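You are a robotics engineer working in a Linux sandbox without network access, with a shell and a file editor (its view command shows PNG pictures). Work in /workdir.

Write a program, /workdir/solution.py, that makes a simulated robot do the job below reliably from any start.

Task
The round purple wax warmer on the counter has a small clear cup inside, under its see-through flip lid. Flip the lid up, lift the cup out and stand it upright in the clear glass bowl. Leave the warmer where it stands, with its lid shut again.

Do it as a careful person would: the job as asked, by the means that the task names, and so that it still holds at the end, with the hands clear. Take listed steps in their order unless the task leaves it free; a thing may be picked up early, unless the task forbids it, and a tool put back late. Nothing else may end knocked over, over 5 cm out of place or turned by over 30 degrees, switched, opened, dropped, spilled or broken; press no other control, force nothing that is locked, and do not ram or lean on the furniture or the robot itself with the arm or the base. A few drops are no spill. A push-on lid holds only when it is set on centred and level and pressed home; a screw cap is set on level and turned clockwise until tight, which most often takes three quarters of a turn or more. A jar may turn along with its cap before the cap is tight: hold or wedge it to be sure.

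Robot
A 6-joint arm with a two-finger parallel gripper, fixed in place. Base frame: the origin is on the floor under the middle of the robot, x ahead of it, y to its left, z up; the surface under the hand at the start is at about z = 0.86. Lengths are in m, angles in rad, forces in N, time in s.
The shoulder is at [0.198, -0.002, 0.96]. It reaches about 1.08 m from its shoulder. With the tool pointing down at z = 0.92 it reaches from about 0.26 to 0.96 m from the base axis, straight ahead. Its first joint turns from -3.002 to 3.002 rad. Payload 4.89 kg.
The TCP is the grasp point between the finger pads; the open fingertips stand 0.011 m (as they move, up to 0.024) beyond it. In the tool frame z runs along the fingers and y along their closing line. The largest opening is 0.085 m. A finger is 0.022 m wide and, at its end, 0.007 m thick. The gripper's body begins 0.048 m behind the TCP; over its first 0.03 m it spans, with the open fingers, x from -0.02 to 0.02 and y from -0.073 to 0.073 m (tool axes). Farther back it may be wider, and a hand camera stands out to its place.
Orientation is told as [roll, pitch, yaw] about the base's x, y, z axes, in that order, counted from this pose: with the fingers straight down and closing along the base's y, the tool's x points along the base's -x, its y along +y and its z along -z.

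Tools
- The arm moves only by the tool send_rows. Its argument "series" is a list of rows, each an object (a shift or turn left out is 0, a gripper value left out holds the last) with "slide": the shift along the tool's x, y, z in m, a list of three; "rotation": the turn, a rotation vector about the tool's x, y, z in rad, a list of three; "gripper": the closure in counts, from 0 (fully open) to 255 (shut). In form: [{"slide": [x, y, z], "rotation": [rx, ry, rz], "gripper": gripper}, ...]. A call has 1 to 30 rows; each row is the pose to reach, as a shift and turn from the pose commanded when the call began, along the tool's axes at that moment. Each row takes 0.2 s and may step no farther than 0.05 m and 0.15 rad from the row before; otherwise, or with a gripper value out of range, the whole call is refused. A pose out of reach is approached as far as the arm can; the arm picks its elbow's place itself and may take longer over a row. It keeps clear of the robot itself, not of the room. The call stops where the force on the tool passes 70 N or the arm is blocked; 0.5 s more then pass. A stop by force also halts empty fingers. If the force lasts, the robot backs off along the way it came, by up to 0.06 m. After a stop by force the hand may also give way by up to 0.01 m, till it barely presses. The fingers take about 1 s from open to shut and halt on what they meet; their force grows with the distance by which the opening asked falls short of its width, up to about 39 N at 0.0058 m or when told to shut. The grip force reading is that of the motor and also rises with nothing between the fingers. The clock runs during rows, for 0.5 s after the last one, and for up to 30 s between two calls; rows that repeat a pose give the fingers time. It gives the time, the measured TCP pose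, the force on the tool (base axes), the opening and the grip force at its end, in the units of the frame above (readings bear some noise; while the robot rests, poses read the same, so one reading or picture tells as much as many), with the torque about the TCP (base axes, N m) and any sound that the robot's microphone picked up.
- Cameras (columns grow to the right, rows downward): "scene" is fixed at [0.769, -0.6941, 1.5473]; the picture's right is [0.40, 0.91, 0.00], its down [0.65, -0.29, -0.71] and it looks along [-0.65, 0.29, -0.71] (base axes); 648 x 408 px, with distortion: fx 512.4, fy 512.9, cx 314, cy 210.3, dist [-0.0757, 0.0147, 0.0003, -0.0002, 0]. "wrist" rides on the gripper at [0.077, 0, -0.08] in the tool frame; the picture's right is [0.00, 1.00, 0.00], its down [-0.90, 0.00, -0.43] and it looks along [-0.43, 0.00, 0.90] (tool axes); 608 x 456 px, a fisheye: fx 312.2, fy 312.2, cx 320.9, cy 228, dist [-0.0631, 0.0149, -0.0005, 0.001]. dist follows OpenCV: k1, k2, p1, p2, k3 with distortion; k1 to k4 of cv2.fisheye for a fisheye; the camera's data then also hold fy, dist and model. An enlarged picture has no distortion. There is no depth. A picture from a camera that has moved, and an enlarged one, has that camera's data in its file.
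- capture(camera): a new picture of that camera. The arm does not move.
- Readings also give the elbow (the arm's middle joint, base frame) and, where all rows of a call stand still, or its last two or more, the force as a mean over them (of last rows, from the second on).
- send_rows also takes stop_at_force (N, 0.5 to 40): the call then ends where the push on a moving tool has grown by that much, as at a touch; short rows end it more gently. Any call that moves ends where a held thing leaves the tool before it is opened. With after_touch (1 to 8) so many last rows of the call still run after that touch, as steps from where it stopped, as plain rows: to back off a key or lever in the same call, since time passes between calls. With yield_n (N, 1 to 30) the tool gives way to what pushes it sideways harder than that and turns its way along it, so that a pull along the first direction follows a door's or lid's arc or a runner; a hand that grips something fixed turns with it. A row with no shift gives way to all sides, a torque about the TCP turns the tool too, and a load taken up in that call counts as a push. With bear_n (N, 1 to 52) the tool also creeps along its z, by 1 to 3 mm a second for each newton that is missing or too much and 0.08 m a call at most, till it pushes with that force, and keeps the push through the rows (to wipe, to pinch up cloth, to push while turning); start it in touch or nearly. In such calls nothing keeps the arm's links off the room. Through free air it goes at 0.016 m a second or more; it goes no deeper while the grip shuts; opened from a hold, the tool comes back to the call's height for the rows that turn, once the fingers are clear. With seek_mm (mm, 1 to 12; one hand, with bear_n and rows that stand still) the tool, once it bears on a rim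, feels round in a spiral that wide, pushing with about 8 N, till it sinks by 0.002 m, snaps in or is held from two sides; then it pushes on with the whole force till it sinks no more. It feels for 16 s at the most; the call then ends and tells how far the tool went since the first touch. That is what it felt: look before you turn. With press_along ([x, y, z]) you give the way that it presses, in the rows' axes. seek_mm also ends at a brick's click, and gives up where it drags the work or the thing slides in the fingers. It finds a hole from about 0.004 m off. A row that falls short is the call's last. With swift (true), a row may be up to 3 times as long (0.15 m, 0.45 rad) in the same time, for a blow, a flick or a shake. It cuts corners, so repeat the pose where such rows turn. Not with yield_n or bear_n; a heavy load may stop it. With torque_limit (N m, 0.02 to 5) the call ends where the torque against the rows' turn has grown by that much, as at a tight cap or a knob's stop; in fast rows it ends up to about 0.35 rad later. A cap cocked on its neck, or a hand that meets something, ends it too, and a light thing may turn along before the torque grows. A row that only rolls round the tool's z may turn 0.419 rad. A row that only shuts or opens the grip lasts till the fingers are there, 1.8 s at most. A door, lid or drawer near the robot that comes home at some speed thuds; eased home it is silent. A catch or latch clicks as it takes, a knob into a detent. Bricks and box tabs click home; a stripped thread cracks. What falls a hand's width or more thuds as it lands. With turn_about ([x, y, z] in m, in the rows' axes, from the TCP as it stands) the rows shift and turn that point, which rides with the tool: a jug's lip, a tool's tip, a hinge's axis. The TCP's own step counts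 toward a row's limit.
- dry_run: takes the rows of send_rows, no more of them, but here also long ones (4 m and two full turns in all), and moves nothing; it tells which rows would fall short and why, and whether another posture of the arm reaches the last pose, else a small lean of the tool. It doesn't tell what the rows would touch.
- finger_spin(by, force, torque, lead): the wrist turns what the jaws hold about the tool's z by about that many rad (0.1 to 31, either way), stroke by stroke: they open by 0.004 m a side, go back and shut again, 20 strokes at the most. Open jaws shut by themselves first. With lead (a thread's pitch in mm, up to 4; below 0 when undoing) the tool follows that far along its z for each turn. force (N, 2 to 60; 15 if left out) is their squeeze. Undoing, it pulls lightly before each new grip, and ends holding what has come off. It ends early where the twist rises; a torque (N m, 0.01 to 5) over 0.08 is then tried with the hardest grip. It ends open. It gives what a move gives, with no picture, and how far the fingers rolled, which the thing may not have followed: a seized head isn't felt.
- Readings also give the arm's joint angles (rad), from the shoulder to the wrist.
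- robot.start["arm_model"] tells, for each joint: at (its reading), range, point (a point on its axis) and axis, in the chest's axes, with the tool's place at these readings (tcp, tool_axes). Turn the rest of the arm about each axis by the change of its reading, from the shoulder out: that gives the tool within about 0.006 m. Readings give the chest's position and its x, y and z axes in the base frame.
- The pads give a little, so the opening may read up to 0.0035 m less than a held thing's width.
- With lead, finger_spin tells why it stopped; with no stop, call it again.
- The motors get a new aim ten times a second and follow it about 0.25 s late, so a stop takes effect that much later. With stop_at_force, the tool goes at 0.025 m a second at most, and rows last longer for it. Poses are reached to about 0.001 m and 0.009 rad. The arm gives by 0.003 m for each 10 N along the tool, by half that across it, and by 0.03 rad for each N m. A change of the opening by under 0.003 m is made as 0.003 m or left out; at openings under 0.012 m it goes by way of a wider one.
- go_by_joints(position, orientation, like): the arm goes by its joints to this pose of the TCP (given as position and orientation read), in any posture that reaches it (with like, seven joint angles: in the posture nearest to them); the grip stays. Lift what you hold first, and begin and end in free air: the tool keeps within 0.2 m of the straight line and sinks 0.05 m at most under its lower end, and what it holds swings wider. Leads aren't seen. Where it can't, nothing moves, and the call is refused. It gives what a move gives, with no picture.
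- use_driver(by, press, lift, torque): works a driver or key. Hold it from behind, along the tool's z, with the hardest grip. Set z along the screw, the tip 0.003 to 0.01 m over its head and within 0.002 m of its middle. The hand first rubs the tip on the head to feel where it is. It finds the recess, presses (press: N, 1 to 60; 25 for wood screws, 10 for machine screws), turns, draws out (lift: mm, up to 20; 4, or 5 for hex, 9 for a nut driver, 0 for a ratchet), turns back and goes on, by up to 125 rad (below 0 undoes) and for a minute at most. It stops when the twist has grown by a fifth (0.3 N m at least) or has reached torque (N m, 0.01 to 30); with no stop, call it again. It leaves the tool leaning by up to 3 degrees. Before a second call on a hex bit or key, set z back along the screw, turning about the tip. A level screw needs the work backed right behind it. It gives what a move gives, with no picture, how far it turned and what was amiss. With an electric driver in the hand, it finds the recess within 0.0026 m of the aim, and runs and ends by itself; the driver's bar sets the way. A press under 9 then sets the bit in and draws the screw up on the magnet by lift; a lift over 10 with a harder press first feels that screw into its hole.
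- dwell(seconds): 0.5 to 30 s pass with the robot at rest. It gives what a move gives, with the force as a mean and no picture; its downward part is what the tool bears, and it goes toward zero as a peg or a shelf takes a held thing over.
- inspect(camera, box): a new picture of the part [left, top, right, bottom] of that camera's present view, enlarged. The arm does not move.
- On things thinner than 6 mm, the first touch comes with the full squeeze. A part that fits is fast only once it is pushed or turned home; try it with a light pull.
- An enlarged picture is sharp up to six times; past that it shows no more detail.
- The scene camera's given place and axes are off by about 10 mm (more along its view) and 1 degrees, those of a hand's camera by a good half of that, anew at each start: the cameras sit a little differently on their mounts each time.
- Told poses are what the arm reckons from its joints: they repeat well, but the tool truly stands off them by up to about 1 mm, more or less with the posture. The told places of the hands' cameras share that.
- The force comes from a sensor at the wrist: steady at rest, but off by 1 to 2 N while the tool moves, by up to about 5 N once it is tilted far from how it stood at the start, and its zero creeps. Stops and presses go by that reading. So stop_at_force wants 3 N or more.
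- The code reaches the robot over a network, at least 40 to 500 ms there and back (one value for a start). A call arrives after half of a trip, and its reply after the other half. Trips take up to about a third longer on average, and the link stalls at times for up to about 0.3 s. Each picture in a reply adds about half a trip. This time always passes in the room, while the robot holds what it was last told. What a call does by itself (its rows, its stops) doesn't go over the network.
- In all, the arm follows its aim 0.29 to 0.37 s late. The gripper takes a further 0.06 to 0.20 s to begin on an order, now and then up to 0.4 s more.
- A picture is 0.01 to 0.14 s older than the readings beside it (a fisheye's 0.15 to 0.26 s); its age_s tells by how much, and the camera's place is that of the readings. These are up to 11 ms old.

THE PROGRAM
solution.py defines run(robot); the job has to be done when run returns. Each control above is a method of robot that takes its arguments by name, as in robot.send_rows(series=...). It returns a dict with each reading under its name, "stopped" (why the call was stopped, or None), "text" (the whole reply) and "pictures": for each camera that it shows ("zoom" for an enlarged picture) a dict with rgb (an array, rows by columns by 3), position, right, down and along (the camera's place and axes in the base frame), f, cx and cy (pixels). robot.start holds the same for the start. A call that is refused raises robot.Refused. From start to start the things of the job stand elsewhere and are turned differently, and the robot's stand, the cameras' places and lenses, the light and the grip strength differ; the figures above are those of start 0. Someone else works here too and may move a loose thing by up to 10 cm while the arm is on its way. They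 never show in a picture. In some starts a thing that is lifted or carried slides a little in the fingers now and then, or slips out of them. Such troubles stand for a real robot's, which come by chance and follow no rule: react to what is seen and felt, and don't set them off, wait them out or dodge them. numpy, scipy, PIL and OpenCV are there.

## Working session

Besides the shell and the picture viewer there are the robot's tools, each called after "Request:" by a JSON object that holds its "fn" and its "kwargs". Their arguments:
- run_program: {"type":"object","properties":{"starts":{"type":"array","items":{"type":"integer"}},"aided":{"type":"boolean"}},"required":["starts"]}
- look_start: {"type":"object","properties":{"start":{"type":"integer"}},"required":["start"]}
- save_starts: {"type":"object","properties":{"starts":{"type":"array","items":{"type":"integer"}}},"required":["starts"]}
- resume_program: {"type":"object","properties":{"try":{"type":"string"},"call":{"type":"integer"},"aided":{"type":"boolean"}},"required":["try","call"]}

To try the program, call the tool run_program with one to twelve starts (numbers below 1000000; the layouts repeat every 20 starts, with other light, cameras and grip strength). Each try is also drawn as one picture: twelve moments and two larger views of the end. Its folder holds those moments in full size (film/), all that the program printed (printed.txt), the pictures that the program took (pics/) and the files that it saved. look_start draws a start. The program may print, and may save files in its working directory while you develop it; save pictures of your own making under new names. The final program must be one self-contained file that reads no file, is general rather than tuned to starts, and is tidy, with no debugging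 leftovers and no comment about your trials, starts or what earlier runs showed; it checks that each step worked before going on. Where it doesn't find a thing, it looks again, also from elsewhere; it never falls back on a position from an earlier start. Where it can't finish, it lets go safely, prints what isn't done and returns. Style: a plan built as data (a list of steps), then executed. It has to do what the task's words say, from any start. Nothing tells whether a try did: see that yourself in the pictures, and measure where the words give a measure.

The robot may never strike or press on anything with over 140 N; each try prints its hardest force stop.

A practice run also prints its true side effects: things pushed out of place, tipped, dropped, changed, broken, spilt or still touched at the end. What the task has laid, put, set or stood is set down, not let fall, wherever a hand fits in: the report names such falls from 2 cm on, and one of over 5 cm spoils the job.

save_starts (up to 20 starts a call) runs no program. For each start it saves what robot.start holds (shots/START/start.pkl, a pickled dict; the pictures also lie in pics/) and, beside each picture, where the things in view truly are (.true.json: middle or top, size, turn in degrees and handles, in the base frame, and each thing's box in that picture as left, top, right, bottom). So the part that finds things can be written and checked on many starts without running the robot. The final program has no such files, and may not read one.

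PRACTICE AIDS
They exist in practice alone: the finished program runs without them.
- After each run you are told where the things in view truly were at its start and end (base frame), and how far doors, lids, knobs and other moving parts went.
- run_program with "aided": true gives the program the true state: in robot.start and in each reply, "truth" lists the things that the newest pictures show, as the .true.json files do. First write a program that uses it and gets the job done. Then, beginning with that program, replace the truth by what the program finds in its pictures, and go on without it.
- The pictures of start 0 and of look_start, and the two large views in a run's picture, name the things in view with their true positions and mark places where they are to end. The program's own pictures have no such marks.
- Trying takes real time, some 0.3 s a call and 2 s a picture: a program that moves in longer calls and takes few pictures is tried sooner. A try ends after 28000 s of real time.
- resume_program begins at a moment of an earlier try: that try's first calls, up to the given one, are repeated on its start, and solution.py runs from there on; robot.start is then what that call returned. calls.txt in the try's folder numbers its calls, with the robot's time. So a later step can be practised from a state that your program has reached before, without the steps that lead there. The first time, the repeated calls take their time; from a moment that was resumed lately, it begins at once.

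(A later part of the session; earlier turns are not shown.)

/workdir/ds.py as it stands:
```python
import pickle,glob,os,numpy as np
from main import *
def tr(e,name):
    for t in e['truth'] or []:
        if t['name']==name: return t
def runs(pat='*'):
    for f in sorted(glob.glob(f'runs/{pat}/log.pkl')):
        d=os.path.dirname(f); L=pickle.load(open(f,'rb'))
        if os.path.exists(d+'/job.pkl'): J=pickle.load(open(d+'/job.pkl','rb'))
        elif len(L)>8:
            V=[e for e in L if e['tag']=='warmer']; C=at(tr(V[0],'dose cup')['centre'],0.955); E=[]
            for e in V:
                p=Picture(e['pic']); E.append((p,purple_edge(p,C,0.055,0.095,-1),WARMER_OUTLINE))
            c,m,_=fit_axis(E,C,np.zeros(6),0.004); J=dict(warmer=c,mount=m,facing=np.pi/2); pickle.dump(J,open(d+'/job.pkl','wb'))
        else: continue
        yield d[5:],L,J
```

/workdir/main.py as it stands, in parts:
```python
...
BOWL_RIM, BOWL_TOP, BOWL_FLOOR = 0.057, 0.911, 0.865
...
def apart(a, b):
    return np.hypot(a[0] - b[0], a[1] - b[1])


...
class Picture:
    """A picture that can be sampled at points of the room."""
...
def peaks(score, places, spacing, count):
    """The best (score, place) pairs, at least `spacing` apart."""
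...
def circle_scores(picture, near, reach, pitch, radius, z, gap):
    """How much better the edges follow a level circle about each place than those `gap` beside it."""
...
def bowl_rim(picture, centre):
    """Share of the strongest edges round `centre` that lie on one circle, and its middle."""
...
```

Request:
{"fn": "run_program", "kwargs": {"starts": [1211,2332,3453,4574,5695,6716,7837,8958,10079,21180,32301,43422]}}

```text
start 1211: the program ran to its end; ended at 94 s after 49 calls; force stops 0; side effects: none; picture: runs/025_start1211/film.png
truly, at the start (base frame, m): dose cup middle [0.42, -0.72, 0.934], turned 0.0 degrees; glass blending bowl middle [0.234, -0.457, 0.885], turned -65.0 degrees; wax warmer lid middle [0.42, -0.719, 0.973], turned to -0.0 degrees (shut 0.0, open 105.0); brush drying rack middle [-0.06, -0.65, 0.932], turned 180.0 degrees; hair dryer middle [-0.308, -0.65, 0.978], turned 180.0 degrees; nail polish bottle middle [-0.154, -0.976, 1.218], turned -179.0 degrees; nail polish cap middle [-0.154, -0.976, 1.253], turned -179.0 degrees; nail polish bottle middle [-0.001, -0.972, 1.218], turned 179.0 degrees; nail polish cap middle [-0.001, -0.972, 1.253], turned 179.0 degrees; hair dryer cord middle [-0.293, -0.835, 0.874]; hair dryer stand middle [-0.32, -0.65, 0.897], turned 180.0 degrees; facial steamer middle [0.185, -0.74, 0.977], turned -180.0 degrees; nail polish bottle middle [0.125, -0.975, 1.218], turned 179.0 degrees; nail polish cap middle [0.125, -0.975, 1.253], turned 179.0 degrees; makeup sponge middle [-0.09, -0.47, 0.882]; powder brush middle [-0.22, -0.48, 0.867], turned -90.0 degrees
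truly, at the end (base frame, m): dose cup middle [0.234, -0.457, 0.885], turned 0.0 degrees; glass blending bowl middle [0.234, -0.457, 0.885], turned -65.0 degrees; wax warmer lid middle [0.42, -0.719, 0.973], turned to -0.0 degrees (shut 0.0, open 105.0); wax warmer plug middle [0.41, -0.911, 1.03], turned -180.0 degrees; towel warmer plug middle [0.48, -0.911, 1.03], turned -180.0 degrees; facial steamer plug middle [0.34, -0.911, 1.03], turned -180.0 degrees; wax warmer middle [0.42, -0.714, 0.912], turned -180.0 degrees; bath oil jar middle [0.455, -0.955, 1.238], turned 177.0 degrees; bath oil jar lid middle [0.455, -0.955, 1.273], turned 177.0 degrees; wax warmer dial middle [0.42, -0.619, 0.888], turned to 0.0 degrees (shut 0.0, open 140.0); wax warmer cord middle [0.413, -0.872, 0.906]; bath oil jar middle [0.277, -0.981, 1.238], turned 174.0 degrees; bath oil jar lid middle [0.277, -0.981, 1.273], turned 174.0 degrees; wax puck middle [0.403, -0.545, 0.871], turned -173.0 degrees; wax puck middle [0.454, -0.537, 0.871], turned -173.0 degrees; towel warmer cord middle [0.531, -0.875, 0.894]
truly, parts that move: wax warmer lid turns from 0 (shut) to 105 (open) degrees: -0 at the start, -0 to 102.9 on the way, -0 at the end; wax warmer dial turns from 0 (shut) to 140 (open) degrees: 0 at the start, 0 to 0 on the way, 0 at the end; facial steamer switch turns from 0 (shut) to 44 (open) degrees: -0 at the start, -0 to -0 on the way, -0 at the end; top left counter drawer slides from 0 (shut) to 359 (open) mm: 0 at the start, 0 to 0 on the way, 0 at the end
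Done: the cup stands in the bowl and the warmer's lid is shut.
openings [0.0475] mount z 0.0003 t 94.1 warmer [ 0.4194 -0.7214] facing 91

start 2332: the program ran to its end; ended at 101 s after 49 calls; force stops 0; side effects: none; picture: runs/025_start2332/film.png
truly, at the start (base frame, m): dose cup middle [0.42, -0.72, 0.934], turned 0.0 degrees; glass blending bowl middle [0.261, -0.449, 0.885], turned -36.0 degrees; wax warmer lid middle [0.42, -0.719, 0.973], turned to -0.0 degrees (shut 0.0, open 105.0); tumbler middle [0.08, -0.49, 0.908], turned 180.0 degrees; makeup sponge middle [-0.04, -0.47, 0.882]; facial steamer switch middle [0.19, -0.661, 0.886], turned to -0.0 degrees (shut 0.0, open 44.0); facial steamer middle [0.185, -0.74, 0.977], turned -180.0 degrees; makeup sponge middle [-0.09, -0.47, 0.882]; brush drying rack middle [-0.06, -0.65, 0.932], turned 180.0 degrees; wax puck middle [0.403, -0.545, 0.871], turned -173.0 degrees; wax puck middle [0.419, -0.498, 0.871], turned -173.0 degrees; wax puck dish middle [0.425, -0.52, 0.867], turned -173.0 degrees; wax warmer dial middle [0.42, -0.619, 0.888], turned to 0.0 degrees (shut 0.0, open 140.0); powder brush middle [-0.22, -0.48, 0.867], turned -90.0 degrees; wax puck middle [0.454, -0.537, 0.871], turned -173.0 degrees; foundation brush middle [-0.22, -0.44, 0.866], turned -90.0 degrees
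truly, at the end (base frame, m): dose cup middle [0.26, -0.449, 0.885], turned 0.0 degrees; glass blending bowl middle [0.261, -0.449, 0.885], turned -36.0 degrees; wax warmer lid middle [0.42, -0.719, 0.973], turned to -0.0 degrees (shut 0.0, open 105.0); wax warmer plug middle [0.41, -0.911, 1.03], turned -180.0 degrees; towel warmer plug middle [0.48, -0.911, 1.03], turned -180.0 degrees; facial steamer plug middle [0.34, -0.911, 1.03], turned -180.0 degrees; wax warmer middle [0.42, -0.714, 0.912], turned -180.0 degrees; wax warmer dial middle [0.42, -0.619, 0.888], turned to 0.0 degrees (shut 0.0, open 140.0); wax warmer cord middle [0.413, -0.872, 0.906]; wax puck middle [0.403, -0.545, 0.871], turned -173.0 degrees; towel warmer cord middle [0.531, -0.875, 0.894]; wax puck middle [0.454, -0.537, 0.871], turned -173.0 degrees; facial steamer middle [0.185, -0.74, 0.977], turned -180.0 degrees; facial steamer cord middle [0.281, -0.874, 0.887]; wax puck dish middle [0.425, -0.52, 0.867], turned -173.0 degrees; wax puck middle [0.419, -0.498, 0.871], turned -173.0 degrees
truly, parts that move: wax warmer lid turns from 0 (shut) to 105 (open) degrees: -0 at the start, -0 to 101.6 on the way, -0 at the end; facial steamer switch turns from 0 (shut) to 44 (open) degrees: -0 at the start, -0 to -0 on the way, -0 at the end; wax warmer dial turns from 0 (shut) to 140 (open) degrees: 0 at the start, 0 to 0 on the way, 0 at the end; towel warmer door turns from 0 (shut) to 110 (open) degrees: 0 at the start, 0 to 0 on the way, 0 at the end; top left counter drawer slides from 0 (shut) to 359 (open) mm: 0 at the start, 0 to 0 on the way, 0 at the end
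Done: the cup stands in the bowl and the warmer's lid is shut.
openings [0.0476] mount z 0.0015 t 100.8 warmer [ 0.419  -0.7194] facing 90

start 3453: the program ran to its end; ended at 95 s after 49 calls; force stops 0; side effects: none; picture: runs/025_start3453/film.png
truly, at the start (base frame, m): dose cup middle [0.37, -0.67, 0.934], turned 0.0 degrees; glass blending bowl middle [0.177, -0.475, 0.885], turned -76.0 degrees; wax warmer lid middle [0.37, -0.669, 0.973], turned to -0.0 degrees (shut 0.0, open 105.0); wax puck middle [0.369, -0.448, 0.871], turned -173.0 degrees; wax puck middle [0.353, -0.495, 0.871], turned -173.0 degrees; wax puck dish middle [0.375, -0.47, 0.867], turned -173.0 degrees; wax puck middle [0.404, -0.487, 0.871], turned -173.0 degrees; wax warmer dial middle [0.37, -0.569, 0.888], turned to 0.0 degrees (shut 0.0, open 140.0); wax warmer middle [0.37, -0.664, 0.912], turned -180.0 degrees; facial steamer switch middle [0.14, -0.611, 0.886], turned to -0.0 degrees (shut 0.0, open 44.0); tumbler middle [0.03, -0.44, 0.908], turned 180.0 degrees; facial steamer middle [0.135, -0.69, 0.977], turned -180.0 degrees; towel warmer door middle [0.709, -0.518, 1.019], turned to 0.0 degrees (shut 0.0, open 110.0)
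truly, at the end (base frame, m): dose cup middle [0.177, -0.475, 0.885], turned 0.0 degrees; glass blending bowl middle [0.177, -0.475, 0.885], turned -76.0 degrees; wax warmer lid middle [0.37, -0.669, 0.973], turned to -0.0 degrees (shut 0.0, open 105.0); wax warmer plug middle [0.36, -0.861, 1.03], turned -180.0 degrees; towel warmer plug middle [0.43, -0.861, 1.03], turned -180.0 degrees; facial steamer plug middle [0.29, -0.861, 1.03], turned -180.0 degrees; wax warmer middle [0.37, -0.664, 0.912], turned -180.0 degrees; wax warmer dial middle [0.37, -0.569, 0.888], turned to 0.0 degrees (shut 0.0, open 140.0); wax warmer cord middle [0.363, -0.822, 0.906]; bath oil jar middle [0.227, -0.931, 1.238], turned 174.0 degrees; bath oil jar lid middle [0.227, -0.931, 1.273], turned 174.0 degrees; towel warmer cord middle [0.481, -0.825, 0.894]; wax puck middle [0.353, -0.495, 0.871], turned -173.0 degrees; wax puck middle [0.404, -0.487, 0.871], turned -173.0 degrees; facial steamer cord middle [0.231, -0.824, 0.887]; facial steamer middle [0.135, -0.69, 0.977], turned -180.0 degrees
truly, parts that move: wax warmer lid turns from 0 (shut) to 105 (open) degrees: -0 at the start, -0 to 102 on the way, -0 at the end; wax warmer dial turns from 0 (shut) to 140 (open) degrees: 0 at the start, 0 to 0 on the way, 0 at the end; facial steamer switch turns from 0 (shut) to 44 (open) degrees: -0 at the start, -0 to -0 on the way, -0 at the end; towel warmer door turns from 0 (shut) to 110 (open) degrees: 0 at the start, 0 to 0 on the way, 0 at the end
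Done: the cup stands in the bowl and the warmer's lid is shut.
openings [0.0475] mount z 0.0081 t 94.4 warmer [ 0.3698 -0.6709] facing 91

start 4574: the program ran to its end; ended at 87 s after 49 calls; force stops 0; side effects: none; picture: runs/025_start4574/film.png
truly, at the start (base frame, m): dose cup middle [0.37, -0.77, 0.934], turned 0.0 degrees; glass blending bowl middle [0.161, -0.574, 0.885], turned 163.0 degrees; wax warmer lid middle [0.37, -0.769, 0.973], turned to -0.0 degrees (shut 0.0, open 105.0); wax puck middle [0.369, -0.548, 0.871], turned -173.0 degrees; wax puck dish middle [0.375, -0.57, 0.867], turned -173.0 degrees; wax puck middle [0.404, -0.587, 0.871], turned -173.0 degrees; wax puck middle [0.353, -0.595, 0.871], turned -173.0 degrees; wax warmer dial middle [0.37, -0.669, 0.888], turned to 0.0 degrees (shut 0.0, open 140.0)
truly, at the end (base frame, m): dose cup middle [0.162, -0.573, 0.885], turned 0.0 degrees; glass blending bowl middle [0.161, -0.574, 0.885], turned 163.0 degrees; wax warmer lid middle [0.37, -0.769, 0.973], turned to -0.0 degrees (shut 0.0, open 105.0); wax warmer plug middle [0.36, -0.961, 1.03], turned -180.0 degrees; towel warmer plug middle [0.43, -0.961, 1.03], turned -180.0 degrees; facial steamer plug middle [0.29, -0.961, 1.03], turned -180.0 degrees; wax warmer middle [0.37, -0.764, 0.912], turned -180.0 degrees; wax warmer dial middle [0.37, -0.669, 0.888], turned to 0.0 degrees (shut 0.0, open 140.0); wax warmer cord middle [0.363, -0.922, 0.906]; wax puck middle [0.353, -0.595, 0.871], turned -173.0 degrees; wax puck middle [0.404, -0.587, 0.871], turned -173.0 degrees; towel warmer cord middle [0.481, -0.925, 0.894]; wax puck dish middle [0.375, -0.57, 0.867], turned -173.0 degrees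; facial steamer middle [0.135, -0.79, 0.977], turned -180.0 degrees; wax puck middle [0.369, -0.548, 0.871], turned -173.0 degrees; facial steamer cord middle [0.231, -0.924, 0.887]
truly, parts that move: wax warmer lid turns from 0 (shut) to 105 (open) degrees: -0 at the start, -0 to 101.6 on the way, -0 at the end; wax warmer dial turns from 0 (shut) to 140 (open) degrees: 0 at the start, 0 to 0 on the way, 0 at the end; facial steamer switch turns from 0 (shut) to 44 (open) degrees: -0 at the start, -0 to -0 on the way, -0 at the end; towel warmer door turns from 0 (shut) to 110 (open) degrees: 0 at the start, 0 to 0 on the way, 0 at the end
Done: the cup stands in the bowl and the warmer's lid is shut.
openings [0.0475] mount z 0.0013 t 86.9 warmer [ 0.371  -0.7698] facing 90

start 5695: the program ran to its end; ended at 96 s after 49 calls; force stops 0; side effects: none; picture: runs/025_start5695/film.png
truly, at the start (base frame, m): dose cup middle [0.42, -0.72, 0.934], turned 0.0 degrees; glass blending bowl middle [0.198, -0.44, 0.885], turned -91.0 degrees; wax warmer lid middle [0.42, -0.719, 0.973], turned to -0.0 degrees (shut 0.0, open 105.0); wax puck middle [0.419, -0.498, 0.871], turned -173.0 degrees; wax puck dish middle [0.425, -0.52, 0.867], turned -173.0 degrees; wax puck middle [0.403, -0.545, 0.871], turned -173.0 degrees; wax puck middle [0.454, -0.537, 0.871], turned -173.0 degrees; tumbler middle [0.08, -0.49, 0.908], turned 180.0 degrees; wax warmer dial middle [0.42, -0.619, 0.888], turned to 0.0 degrees (shut 0.0, open 140.0); facial steamer switch middle [0.19, -0.661, 0.886], turned to -0.0 degrees (shut 0.0, open 44.0)
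truly, at the end (base frame, m): dose cup middle [0.2, -0.44, 0.885], turned -11.0 degrees; glass blending bowl middle [0.198, -0.44, 0.885], turned -91.0 degrees; wax warmer lid middle [0.42, -0.719, 0.973], turned to -0.0 degrees (shut 0.0, open 105.0); wax warmer plug middle [0.41, -0.911, 1.03], turned -180.0 degrees; towel warmer plug middle [0.48, -0.911, 1.03], turned -180.0 degrees; facial steamer plug middle [0.34, -0.911, 1.03], turned -180.0 degrees; wax warmer middle [0.42, -0.714, 0.912], turned 180.0 degrees; bath oil jar middle [0.455, -0.955, 1.238], turned 177.0 degrees; bath oil jar lid middle [0.455, -0.955, 1.273], turned 177.0 degrees; wax warmer dial middle [0.42, -0.619, 0.888], turned to 0.0 degrees (shut 0.0, open 140.0); wax warmer cord middle [0.413, -0.872, 0.906]; bath oil jar middle [0.277, -0.981, 1.238], turned 174.0 degrees; bath oil jar lid middle [0.277, -0.981, 1.273], turned 174.0 degrees; wax puck middle [0.403, -0.545, 0.871], turned -173.0 degrees; towel warmer cord middle [0.531, -0.875, 0.894]; wax puck middle [0.454, -0.537, 0.871], turned -173.0 degrees
truly, parts that move: wax warmer lid turns from 0 (shut) to 105 (open) degrees: -0 at the start, -0 to 101.9 on the way, -0 at the end; wax warmer dial turns from 0 (shut) to 140 (open) degrees: 0 at the start, 0 to 0 on the way, 0 at the end; facial steamer switch turns from 0 (shut) to 44 (open) degrees: -0 at the start, -0 to -0 on the way, -0 at the end; towel warmer door turns from 0 (shut) to 110 (open) degrees: 0 at the start, 0 to 0 on the way, 0 at the end
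Done: the cup stands in the bowl and the warmer's lid is shut.
openings [0.0465, 0.0471] mount z -0.0091 t 95.8 warmer [ 0.4213 -0.7204] facing 91

start 6716: the program ran to its end; ended at 96 s after 49 calls; force stops 0; side effects: none; picture: runs/025_start6716/film.png
truly, at the start (base frame, m): dose cup middle [0.37, -0.67, 0.934], turned 0.0 degrees; glass blending bowl middle [0.141, -0.468, 0.885], turned -176.0 degrees; wax warmer lid middle [0.37, -0.669, 0.973], turned to -0.0 degrees (shut 0.0, open 105.0); nail polish bottle middle [-0.051, -0.922, 1.218], turned 179.0 degrees; nail polish cap middle [-0.051, -0.922, 1.253], turned 179.0 degrees; nail polish bottle middle [-0.204, -0.926, 1.218], turned -179.0 degrees; nail polish bottle middle [0.075, -0.925, 1.218], turned 179.0 degrees; brush drying rack middle [-0.11, -0.6, 0.932], turned 180.0 degrees; nail polish cap middle [0.075, -0.925, 1.253], turned 179.0 degrees; facial steamer middle [0.135, -0.69, 0.977], turned -180.0 degrees; hair dryer middle [-0.358, -0.6, 0.978], turned 180.0 degrees; hair dryer cord middle [-0.343, -0.785, 0.874]; facial steamer switch middle [0.14, -0.611, 0.886], turned to -0.0 degrees (shut 0.0, open 44.0); bath oil jar middle [0.227, -0.931, 1.238], turned 174.0 degrees; facial steamer cord middle [0.231, -0.824, 0.887]; hair dryer stand middle [-0.37, -0.6, 0.897], turned 180.0 degrees
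truly, at the end (base frame, m): dose cup middle [0.14, -0.467, 0.885], turned 0.0 degrees; glass blending bowl middle [0.141, -0.468, 0.885], turned -175.0 degrees; wax warmer lid middle [0.37, -0.669, 0.973], turned to -0.0 degrees (shut 0.0, open 105.0); wax warmer plug middle [0.36, -0.861, 1.03], turned -180.0 degrees; towel warmer plug middle [0.43, -0.861, 1.03], turned -180.0 degrees; facial steamer plug middle [0.29, -0.861, 1.03], turned -180.0 degrees; bath oil jar middle [0.405, -0.905, 1.238], turned 177.0 degrees; wax warmer middle [0.37, -0.664, 0.912], turned -180.0 degrees; bath oil jar lid middle [0.405, -0.905, 1.273], turned 177.0 degrees; wax warmer dial middle [0.37, -0.569, 0.888], turned to 0.0 degrees (shut 0.0, open 140.0); wax warmer cord middle [0.363, -0.822, 0.906]; bath oil jar middle [0.227, -0.931, 1.238], turned 174.0 degrees; bath oil jar lid middle [0.227, -0.931, 1.273], turned 174.0 degrees; towel warmer cord middle [0.481, -0.825, 0.894]; wax puck middle [0.353, -0.495, 0.871], turned -173.0 degrees; wax puck middle [0.404, -0.487, 0.871], turned -173.0 degrees
truly, parts that move: wax warmer lid turns from 0 (shut) to 105 (open) degrees: -0 at the start, -0 to 101.8 on the way, -0 at the end; facial steamer switch turns from 0 (shut) to 44 (open) degrees: -0 at the start, -0 to -0 on the way, -0 at the end; wax warmer dial turns from 0 (shut) to 140 (open) degrees: 0 at the start, 0 to 0 on the way, 0 at the end; towel warmer door turns from 0 (shut) to 110 (open) degrees: 0 at the start, 0 to 0 on the way, 0 at the end
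Done: the cup stands in the bowl and the warmer's lid is shut.
openings [0.0475] mount z -0.0085 t 95.8 warmer [ 0.369  -0.6703] facing 90

start 7837: the program ran to its end; ended at 91 s after 49 calls; force stops 0; side effects: none; picture: runs/025_start7837/film.png
truly, at the start (base frame, m): dose cup middle [0.47, -0.72, 0.934], turned 0.0 degrees; glass blending bowl middle [0.249, -0.569, 0.885], turned -1.0 degrees; wax warmer lid middle [0.47, -0.719, 0.973], turned to -0.0 degrees (shut 0.0, open 105.0); wax puck middle [0.469, -0.498, 0.871], turned -173.0 degrees; wax puck dish middle [0.475, -0.52, 0.867], turned -173.0 degrees; wax puck middle [0.453, -0.545, 0.871], turned -173.0 degrees; wax puck middle [0.504, -0.537, 0.871], turned -173.0 degrees; tumbler middle [0.13, -0.49, 0.908], turned 180.0 degrees
truly, at the end (base frame, m): dose cup middle [0.251, -0.569, 0.885], turned 0.0 degrees; glass blending bowl middle [0.249, -0.569, 0.885], turned -1.0 degrees; wax warmer lid middle [0.47, -0.719, 0.973], turned to -0.0 degrees (shut 0.0, open 105.0); wax warmer plug middle [0.46, -0.911, 1.03], turned -180.0 degrees; towel warmer plug middle [0.53, -0.911, 1.03], turned -180.0 degrees; facial steamer plug middle [0.39, -0.911, 1.03], turned -180.0 degrees; wax warmer middle [0.47, -0.714, 0.912], turned -180.0 degrees; wax warmer dial middle [0.47, -0.619, 0.888], turned to 0.0 degrees (shut 0.0, open 140.0); wax warmer cord middle [0.463, -0.872, 0.906]; wax puck middle [0.453, -0.545, 0.871], turned -173.0 degrees; wax puck middle [0.504, -0.537, 0.871], turned -173.0 degrees; towel warmer cord middle [0.581, -0.875, 0.894]; facial steamer middle [0.235, -0.74, 0.977], turned -180.0 degrees; wax puck dish middle [0.475, -0.52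, 0.867], turned -173.0 degrees; wax puck middle [0.469, -0.498, 0.871], turned -173.0 degrees; facial steamer cord middle [0.331, -0.874, 0.887]
truly, parts that move: wax warmer lid turns from 0 (shut) to 105 (open) degrees: -0 at the start, -0 to 102.1 on the way, -0 at the end; wax warmer dial turns from 0 (shut) to 140 (open) degrees: 0 at the start, 0 to 0 on the way, 0 at the end; facial steamer switch turns from 0 (shut) to 44 (open) degrees: -0 at the start, -0 to -0 on the way, -0 at the end; towel warmer door turns from 0 (shut) to 110 (open) degrees: 0 at the start, 0 to 0 on the way, 0 at the end
Done: the cup stands in the bowl and the warmer's lid is shut.
openings [0.0476] mount z -0.0039 t 91.1 warmer [ 0.4704 -0.7198] facing 89

start 8958: the program ran to its end; ended at 88 s after 49 calls; force stops 0; side effects: none; picture: runs/025_start8958/film.png
truly, at the start (base frame, m): dose cup middle [0.42, -0.67, 0.934], turned 0.0 degrees; glass blending bowl middle [0.228, -0.398, 0.885], turned -128.0 degrees; wax warmer lid middle [0.42, -0.669, 0.973], turned to -0.0 degrees (shut 0.0, open 105.0); wax puck middle [0.419, -0.448, 0.871], turned -173.0 degrees; wax puck dish middle [0.425, -0.47, 0.867], turned -173.0 degrees; wax puck middle [0.454, -0.487, 0.871], turned -173.0 degrees; wax puck middle [0.403, -0.495, 0.871], turned -173.0 degrees; wax warmer dial middle [0.42, -0.569, 0.888], turned to 0.0 degrees (shut 0.0, open 140.0); towel warmer door middle [0.759, -0.518, 1.019], turned to 0.0 degrees (shut 0.0, open 110.0); wax warmer middle [0.42, -0.664, 0.912], turned -180.0 degrees
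truly, at the end (base frame, m): dose cup middle [0.227, -0.398, 0.885], turned 0.0 degrees; glass blending bowl middle [0.228, -0.398, 0.885], turned -128.0 degrees; wax warmer lid middle [0.42, -0.669, 0.973], turned to -0.0 degrees (shut 0.0, open 105.0); wax warmer plug middle [0.41, -0.861, 1.03], turned -180.0 degrees; towel warmer plug middle [0.48, -0.861, 1.03], turned -180.0 degrees; facial steamer plug middle [0.34, -0.861, 1.03], turned -180.0 degrees; wax warmer middle [0.42, -0.664, 0.912], turned -180.0 degrees; wax warmer dial middle [0.42, -0.569, 0.888], turned to 0.0 degrees (shut 0.0, open 140.0); wax warmer cord middle [0.413, -0.822, 0.906]; wax puck middle [0.403, -0.495, 0.871], turned -173.0 degrees; towel warmer cord middle [0.531, -0.825, 0.894]; wax puck middle [0.454, -0.487, 0.871], turned -173.0 degrees; facial steamer middle [0.185, -0.69, 0.977], turned -180.0 degrees; facial steamer cord middle [0.281, -0.824, 0.887]; wax puck dish middle [0.425, -0.47, 0.867], turned -173.0 degrees; wax puck middle [0.419, -0.448, 0.871], turned -173.0 degrees
truly, parts that move: wax warmer lid turns from 0 (shut) to 105 (open) degrees: -0 at the start, -0 to 101.3 on the way, -0 at the end; wax warmer dial turns from 0 (shut) to 140 (open) degrees: 0 at the start, 0 to 0 on the way, 0 at the end; towel warmer door turns from 0 (shut) to 110 (open) degrees: 0 at the start, 0 to 0 on the way, 0 at the end; facial steamer switch turns from 0 (shut) to 44 (open) degrees: -0 at the start, -0 to -0 on the way, -0 at the end; top left counter drawer slides from 0 (shut) to 359 (open) mm: 0 at the start, 0 to 0 on the way, 0 at the end
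Done: the cup stands in the bowl and the warmer's lid is shut.
openings [0.0476] mount z -0.0039 t 87.5 warmer [ 0.4184 -0.6694] facing 90

start 10079: the program ran to its end; ended at 93 s after 49 calls; force stops 0; side effects: none; picture: runs/025_start10079/film.png
truly, at the start (base frame, m): dose cup middle [0.47, -0.67, 0.934], turned 0.0 degrees; glass blending bowl middle [0.26, -0.517, 0.885], turned -117.0 degrees; wax warmer lid middle [0.47, -0.669, 0.973], turned to -0.0 degrees (shut 0.0, open 105.0); hair dryer middle [-0.258, -0.6, 0.978], turned 180.0 degrees; hair dryer cord middle [-0.243, -0.785, 0.874]; hair dryer switch middle [-0.27, -0.573, 0.974], turned to -0.0 degrees (shut 0.0, open 44.0); hair dryer stand middle [-0.27, -0.6, 0.897], turned 180.0 degrees; brush drying rack middle [-0.01, -0.6, 0.932], turned 180.0 degrees; nail polish bottle middle [0.049, -0.922, 1.218], turned 179.0 degrees; powder brush middle [-0.17, -0.43, 0.867], turned -90.0 degrees; makeup sponge middle [-0.04, -0.42, 0.882]; curling iron cord middle [-0.536, -0.813, 0.902]; facial steamer middle [0.235, -0.69, 0.977], turned -180.0 degrees; foundation brush middle [-0.17, -0.39, 0.866], turned -90.0 degrees; nail polish bottle middle [0.175, -0.925, 1.218], turned 179.0 degrees; makeup sponge middle [0.01, -0.42, 0.882]
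truly, at the end (base frame, m): dose cup middle [0.256, -0.518, 0.885], turned 4.0 degrees; glass blending bowl middle [0.26, -0.517, 0.885], turned -116.0 degrees; wax warmer lid middle [0.47, -0.669, 0.973], turned to -0.0 degrees (shut 0.0, open 105.0); wax warmer plug middle [0.46, -0.861, 1.03], turned -180.0 degrees; towel warmer plug middle [0.53, -0.861, 1.03], turned -180.0 degrees; facial steamer plug middle [0.39, -0.861, 1.03], turned -180.0 degrees; bath oil jar middle [0.505, -0.905, 1.238], turned 177.0 degrees; wax warmer middle [0.47, -0.664, 0.912], turned -180.0 degrees; wax warmer dial middle [0.47, -0.569, 0.888], turned to 0.0 degrees (shut 0.0, open 140.0); wax warmer cord middle [0.463, -0.822, 0.906]; bath oil jar lid middle [0.327, -0.931, 1.273], turned 174.0 degrees; towel warmer cord middle [0.581, -0.825, 0.894]; wax puck middle [0.453, -0.495, 0.871], turned -173.0 degrees; wax puck middle [0.504, -0.487, 0.871], turned -173.0 degrees; facial steamer cord middle [0.331, -0.824, 0.887]; facial steamer middle [0.235, -0.69, 0.977], turned -180.0 degrees
truly, parts that move: wax warmer lid turns from 0 (shut) to 105 (open) degrees: -0 at the start, -0 to 102 on the way, -0 at the end; hair dryer switch turns from 0 (shut) to 44 (open) degrees: -0 at the start, -0 to -0 on the way, -0 at the end; wax warmer dial turns from 0 (shut) to 140 (open) degrees: 0 at the start, 0 to 0 on the way, 0 at the end; facial steamer switch turns from 0 (shut) to 44 (open) degrees: -0 at the start, -0 to -0 on the way, -0 at the end; towel warmer door turns from 0 (shut) to 110 (open) degrees: 0 at the start, 0 to 0 on the way, 0 at the end
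Done: the cup stands in the bowl and the warmer's lid is shut.
openings [0.0473] mount z -0.0014 t 92.5 warmer [ 0.4695 -0.6693] facing 90

start 21180: the program ran to its end; ended at 98 s after 49 calls; force stops 0; side effects: none; picture: runs/025_start21180/film.png
truly, at the start (base frame, m): dose cup middle [0.42, -0.67, 0.934], turned 0.0 degrees; glass blending bowl middle [0.27, -0.4, 0.885], turned -169.0 degrees; wax warmer lid middle [0.42, -0.669, 0.973], turned to -0.0 degrees (shut 0.0, open 105.0); nail polish bottle middle [-0.154, -0.926, 1.218], turned -179.0 degrees; nail polish cap middle [-0.154, -0.926, 1.253], turned -179.0 degrees; nail polish bottle middle [-0.001, -0.922, 1.218], turned 179.0 degrees; hair dryer middle [-0.308, -0.6, 0.978], turned 180.0 degrees; nail polish cap middle [-0.001, -0.922, 1.253], turned 179.0 degrees; brush drying rack middle [-0.06, -0.6, 0.932], turned 180.0 degrees; hair dryer cord middle [-0.293, -0.785, 0.874]; nail polish bottle middle [0.125, -0.925, 1.218], turned 179.0 degrees; hair dryer stand middle [-0.32, -0.6, 0.897], turned 180.0 degrees; nail polish cap middle [0.125, -0.925, 1.253], turned 179.0 degrees; facial steamer middle [0.185, -0.69, 0.977], turned -180.0 degrees; hair dryer plug middle [-0.52, -0.861, 1.03], turned -180.0 degrees; powder brush middle [-0.22, -0.43, 0.867], turned -90.0 degrees
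truly, at the end (base frame, m): dose cup middle [0.271, -0.4, 0.885], turned 0.0 degrees; glass blending bowl middle [0.27, -0.4, 0.885], turned -169.0 degrees; wax warmer lid middle [0.42, -0.669, 0.973], turned to -0.0 degrees (shut 0.0, open 105.0); wax warmer plug middle [0.41, -0.861, 1.03], turned -180.0 degrees; towel warmer plug middle [0.48, -0.861, 1.03], turned -180.0 degrees; facial steamer plug middle [0.34, -0.861, 1.03], turned -180.0 degrees; wax warmer middle [0.42, -0.664, 0.912], turned -180.0 degrees; wax warmer dial middle [0.42, -0.569, 0.888], turned to 0.0 degrees (shut 0.0, open 140.0); wax warmer cord middle [0.413, -0.822, 0.906]; bath oil jar middle [0.277, -0.931, 1.238], turned 174.0 degrees; bath oil jar lid middle [0.277, -0.931, 1.273], turned 174.0 degrees; towel warmer cord middle [0.531, -0.825, 0.894]; wax puck middle [0.403, -0.495, 0.871], turned -173.0 degrees; wax puck middle [0.454, -0.487, 0.871], turned -173.0 degrees; facial steamer cord middle [0.281, -0.824, 0.887]; facial steamer middle [0.185, -0.69, 0.977], turned -180.0 degrees
truly, parts that move: wax warmer lid turns from 0 (shut) to 105 (open) degrees: -0 at the start, -0 to 102.1 on the way, -0 at the end; wax warmer dial turns from 0 (shut) to 140 (open) degrees: 0 at the start, 0 to 0 on the way, 0 at the end; facial steamer switch turns from 0 (shut) to 44 (open) degrees: -0 at the start, -0 to -0 on the way, -0 at the end; towel warmer door turns from 0 (shut) to 110 (open) degrees: 0 at the start, 0 to 0 on the way, 0 at the end; top left counter drawer slides from 0 (shut) to 359 (open) mm: 0 at the start, 0 to 0 on the way, 0 at the end
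Done: the cup stands in the bowl and the warmer's lid is shut.
openings [0.0477] mount z 0.0015 t 97.9 warmer [ 0.4205 -0.6708] facing 90

start 32301: the program ran to its end; ended at 90 s after 49 calls; force stops 0; side effects: none; picture: runs/025_start32301/film.png
truly, at the start (base frame, m): dose cup middle [0.37, -0.72, 0.934], turned 0.0 degrees; glass blending bowl middle [0.218, -0.488, 0.885], turned 58.0 degrees; wax warmer lid middle [0.37, -0.719, 0.973], turned to -0.0 degrees (shut 0.0, open 105.0); wax puck middle [0.353, -0.545, 0.871], turned -173.0 degrees; wax puck middle [0.369, -0.498, 0.871], turned -173.0 degrees; wax puck dish middle [0.375, -0.52, 0.867], turned -173.0 degrees; wax warmer dial middle [0.37, -0.619, 0.888], turned to 0.0 degrees (shut 0.0, open 140.0); wax puck middle [0.404, -0.537, 0.871], turned -173.0 degrees; wax warmer middle [0.37, -0.714, 0.912], turned -180.0 degrees; facial steamer switch middle [0.14, -0.661, 0.886], turned to -0.0 degrees (shut 0.0, open 44.0); tumbler middle [0.03, -0.49, 0.908], turned 180.0 degrees; facial steamer middle [0.135, -0.74, 0.977], turned -180.0 degrees; facial steamer plug middle [0.29, -0.911, 1.03], turned -180.0 degrees; wax warmer plug middle [0.36, -0.911, 1.03], turned -180.0 degrees; wax warmer cord middle [0.363, -0.872, 0.906]; towel warmer door middle [0.709, -0.568, 1.019], turned to 0.0 degrees (shut 0.0, open 110.0)
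truly, at the end (base frame, m): dose cup middle [0.219, -0.489, 0.885], turned 0.0 degrees; glass blending bowl middle [0.218, -0.488, 0.885], turned 58.0 degrees; wax warmer lid middle [0.37, -0.719, 0.973], turned to -0.0 degrees (shut 0.0, open 105.0); wax warmer plug middle [0.36, -0.911, 1.03], turned -180.0 degrees; towel warmer plug middle [0.43, -0.911, 1.03], turned -180.0 degrees; facial steamer plug middle [0.29, -0.911, 1.03], turned -180.0 degrees; wax warmer middle [0.37, -0.714, 0.912], turned -180.0 degrees; wax warmer dial middle [0.37, -0.619, 0.888], turned to 0.0 degrees (shut 0.0, open 140.0); wax warmer cord middle [0.363, -0.872, 0.906]; bath oil jar middle [0.227, -0.981, 1.238], turned 174.0 degrees; towel warmer cord middle [0.481, -0.875, 0.894]; wax puck middle [0.353, -0.545, 0.871], turned -173.0 degrees; wax puck middle [0.404, -0.537, 0.871], turned -173.0 degrees; facial steamer cord middle [0.231, -0.874, 0.887]; facial steamer middle [0.135, -0.74, 0.977], turned -180.0 degrees; wax puck dish middle [0.375, -0.52, 0.867], turned -173.0 degrees
truly, parts that move: wax warmer lid turns from 0 (shut) to 105 (open) degrees: -0 at the start, -0 to 102.3 on the way, -0 at the end; wax warmer dial turns from 0 (shut) to 140 (open) degrees: 0 at the start, 0 to 0 on the way, 0 at the end; facial steamer switch turns from 0 (shut) to 44 (open) degrees: -0 at the start, -0 to -0 on the way, -0 at the end; towel warmer door turns from 0 (shut) to 110 (open) degrees: 0 at the start, 0 to 0 on the way, 0 at the end; top left counter drawer slides from 0 (shut) to 359 (open) mm: 0 at the start, 0 to 0 on the way, 0 at the end
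Done: the cup stands in the bowl and the warmer's lid is shut.
openings [0.0471] mount z -0.0027 t 89.8 warmer [ 0.3708 -0.7214] facing 90

start 43422: the program ran to its end; ended at 90 s after 49 calls; force stops 0; side effects: none; picture: runs/025_start43422/film.png
truly, at the start (base frame, m): dose cup middle [0.47, -0.67, 0.934], turned 0.0 degrees; glass blending bowl middle [0.273, -0.411, 0.885], turned -150.0 degrees; wax warmer lid middle [0.47, -0.669, 0.973], turned to -0.0 degrees (shut 0.0, open 105.0); hair dryer cord middle [-0.243, -0.785, 0.874]; hair dryer middle [-0.258, -0.6, 0.978], turned 180.0 degrees; nail polish bottle middle [-0.104, -0.926, 1.218], turned -179.0 degrees; brush drying rack middle [-0.01, -0.6, 0.932], turned 180.0 degrees; hair dryer stand middle [-0.27, -0.6, 0.897], turned 180.0 degrees; nail polish cap middle [-0.104, -0.926, 1.253], turned -179.0 degrees; nail polish bottle middle [0.049, -0.922, 1.218], turned 179.0 degrees; nail polish cap middle [0.049, -0.922, 1.253], turned 179.0 degrees; powder brush middle [-0.17, -0.43, 0.867], turned -90.0 degrees; makeup sponge middle [-0.04, -0.42, 0.882]; facial steamer middle [0.235, -0.69, 0.977], turned -180.0 degrees; nail polish bottle middle [0.175, -0.925, 1.218], turned 179.0 degrees; makeup sponge middle [0.01, -0.42, 0.882]
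truly, at the end (base frame, m): dose cup middle [0.274, -0.411, 0.885], turned 0.0 degrees; glass blending bowl middle [0.273, -0.411, 0.885], turned -149.0 degrees; wax warmer lid middle [0.47, -0.669, 0.973], turned to -0.0 degrees (shut 0.0, open 105.0); wax warmer plug middle [0.46, -0.861, 1.03], turned -180.0 degrees; towel warmer plug middle [0.53, -0.861, 1.03], turned -180.0 degrees; facial steamer plug middle [0.39, -0.861, 1.03], turned -180.0 degrees; bath oil jar middle [0.505, -0.905, 1.238], turned 177.0 degrees; wax warmer middle [0.47, -0.664, 0.912], turned -180.0 degrees; bath oil jar lid middle [0.505, -0.905, 1.273], turned 177.0 degrees; wax warmer dial middle [0.47, -0.569, 0.888], turned to 0.0 degrees (shut 0.0, open 140.0); wax warmer cord middle [0.463, -0.822, 0.906]; bath oil jar middle [0.327, -0.931, 1.238], turned 174.0 degrees; bath oil jar lid middle [0.327, -0.931, 1.273], turned 174.0 degrees; towel warmer cord middle [0.581, -0.825, 0.894]; wax puck middle [0.453, -0.495, 0.871], turned -173.0 degrees; wax puck middle [0.504, -0.487, 0.871], turned -173.0 degrees
truly, parts that move: wax warmer lid turns from 0 (shut) to 105 (open) degrees: -0 at the start, -0 to 102.3 on the way, -0 at the end; wax warmer dial turns from 0 (shut) to 140 (open) degrees: 0 at the start, 0 to 0 on the way, 0 at the end; facial steamer switch turns from 0 (shut) to 44 (open) degrees: -0 at the start, -0 to -0 on the way, -0 at the end; towel warmer door turns from 0 (shut) to 110 (open) degrees: 0 at the start, 0 to 0 on the way, 0 at the end; top left counter drawer slides from 0 (shut) to 359 (open) mm: 0 at the start, 0 to 0 on the way, 0 at the end
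Done: the cup stands in the bowl and the warmer's lid is shut.
openings [0.0476] mount z -0.0029 t 89.7 warmer [ 0.4702 -0.6712] facing 90
```

```bash
cd /workdir && python w2.py '025*'; cat > w14.py <<'E'
from ds import *
import sys
S={}
for pat in sys.argv[1:]:
  for n,L,J in runs(pat):
    if J['bowl'] is None or J['facing'] is None: continue
    k=0
    for e in L:
        t=e['tag']
        if t=='find_bowl' or 'hover' in t or t.startswith('check_cup_in_bowl'):
            if 'hover' in t: k+=1; t='hover%d'%k
            p=Picture(e['pic'],J['mount']); near,reach=(e['p'],0.35) if t=='find_bowl' else (J['bowl'],0.2)
            sc,pl=circle_scores(p,near,reach,0.0015,BOWL_RIM,BOWL_TOP,0.006); pk=peaks(sc,pl,0.02,2); sh,c=bowl_rim(p,pk[0][1])
            S.setdefault(t,[]).append((round(pk[0][0]+sh,2),round(pk[0][0],2),round(pk[1][0],2),round(apart(c,J['bowl']),4),n[9:]))
for t,v in S.items():
    print(t,len(v),[tuple(map(str,x)) for x in sorted(v)[:4]],'max off',max(x[3] for x in v))
E
python w14.py '019*' '025*'
```

```text
fit 1.0 0.0017238275311424818 89.0 91.0
{'measure_warmer': (36, 36), 'check_lid_open': (12, 12), 'well': (12, 12), 'check_lid_shut': (12, 12)} tab [0.24287772 0.24435365 0.25931722 0.25957897] {'check_lid_open': (np.float32(0.04644478), np.float32(0.10525596)), 'check_lid_shut': (np.float32(0.24392217), np.float32(0.30783033))} clutter [0.1    0.0125 0.0125 0.     0.    ] {'well': array([0.27, 0.3 , 0.32, 0.38, 0.44, 0.45]), 'bowl': array([0.39, 0.39, 0.42, 0.45, 0.45, 0.46])}
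find_bowl 24 [('1.27', '0.47', '0.29', '0.0015', '5695'), ('1.36', '0.54', '0.29', '0.0009', '109'), ('1.37', '0.56', '0.3', '0.0018', '102'), ('1.4', '0.56', '0.29', '0.001', '43422')] max off 0.0025
hover1 23 [('1.16', '0.56', '0.29', '0.0003', '32'), ('1.23', '0.53', '0.28', '0.0004', '8958'), ('1.23', '0.61', '0.33', '0.0003', '2332'), ('1.28', '0.56', '0.27', '0.0004', '21180')] max off 0.0008
hover2 23 [('1.15', '0.54', '0.28', '0.0002', '2332'), ('1.16', '0.51', '0.23', '0.0006', '100'), ('1.2', '0.55', '0.25', '0.0006', '21180'), ('1.22', '0.47', '0.24', '0.0007', '5695')] max off 0.0014
check_cup_in_bowl/search_bowl 23 [('1.53', '0.66', '0.26', '0.0', '108'), ('1.58', '0.7', '0.23', '0.0', '102'), ('1.58', '0.75', '0.25', '0.0', '1211'), ('1.59', '0.69', '0.22', '0.0', '21180')] max off 0.0001
```

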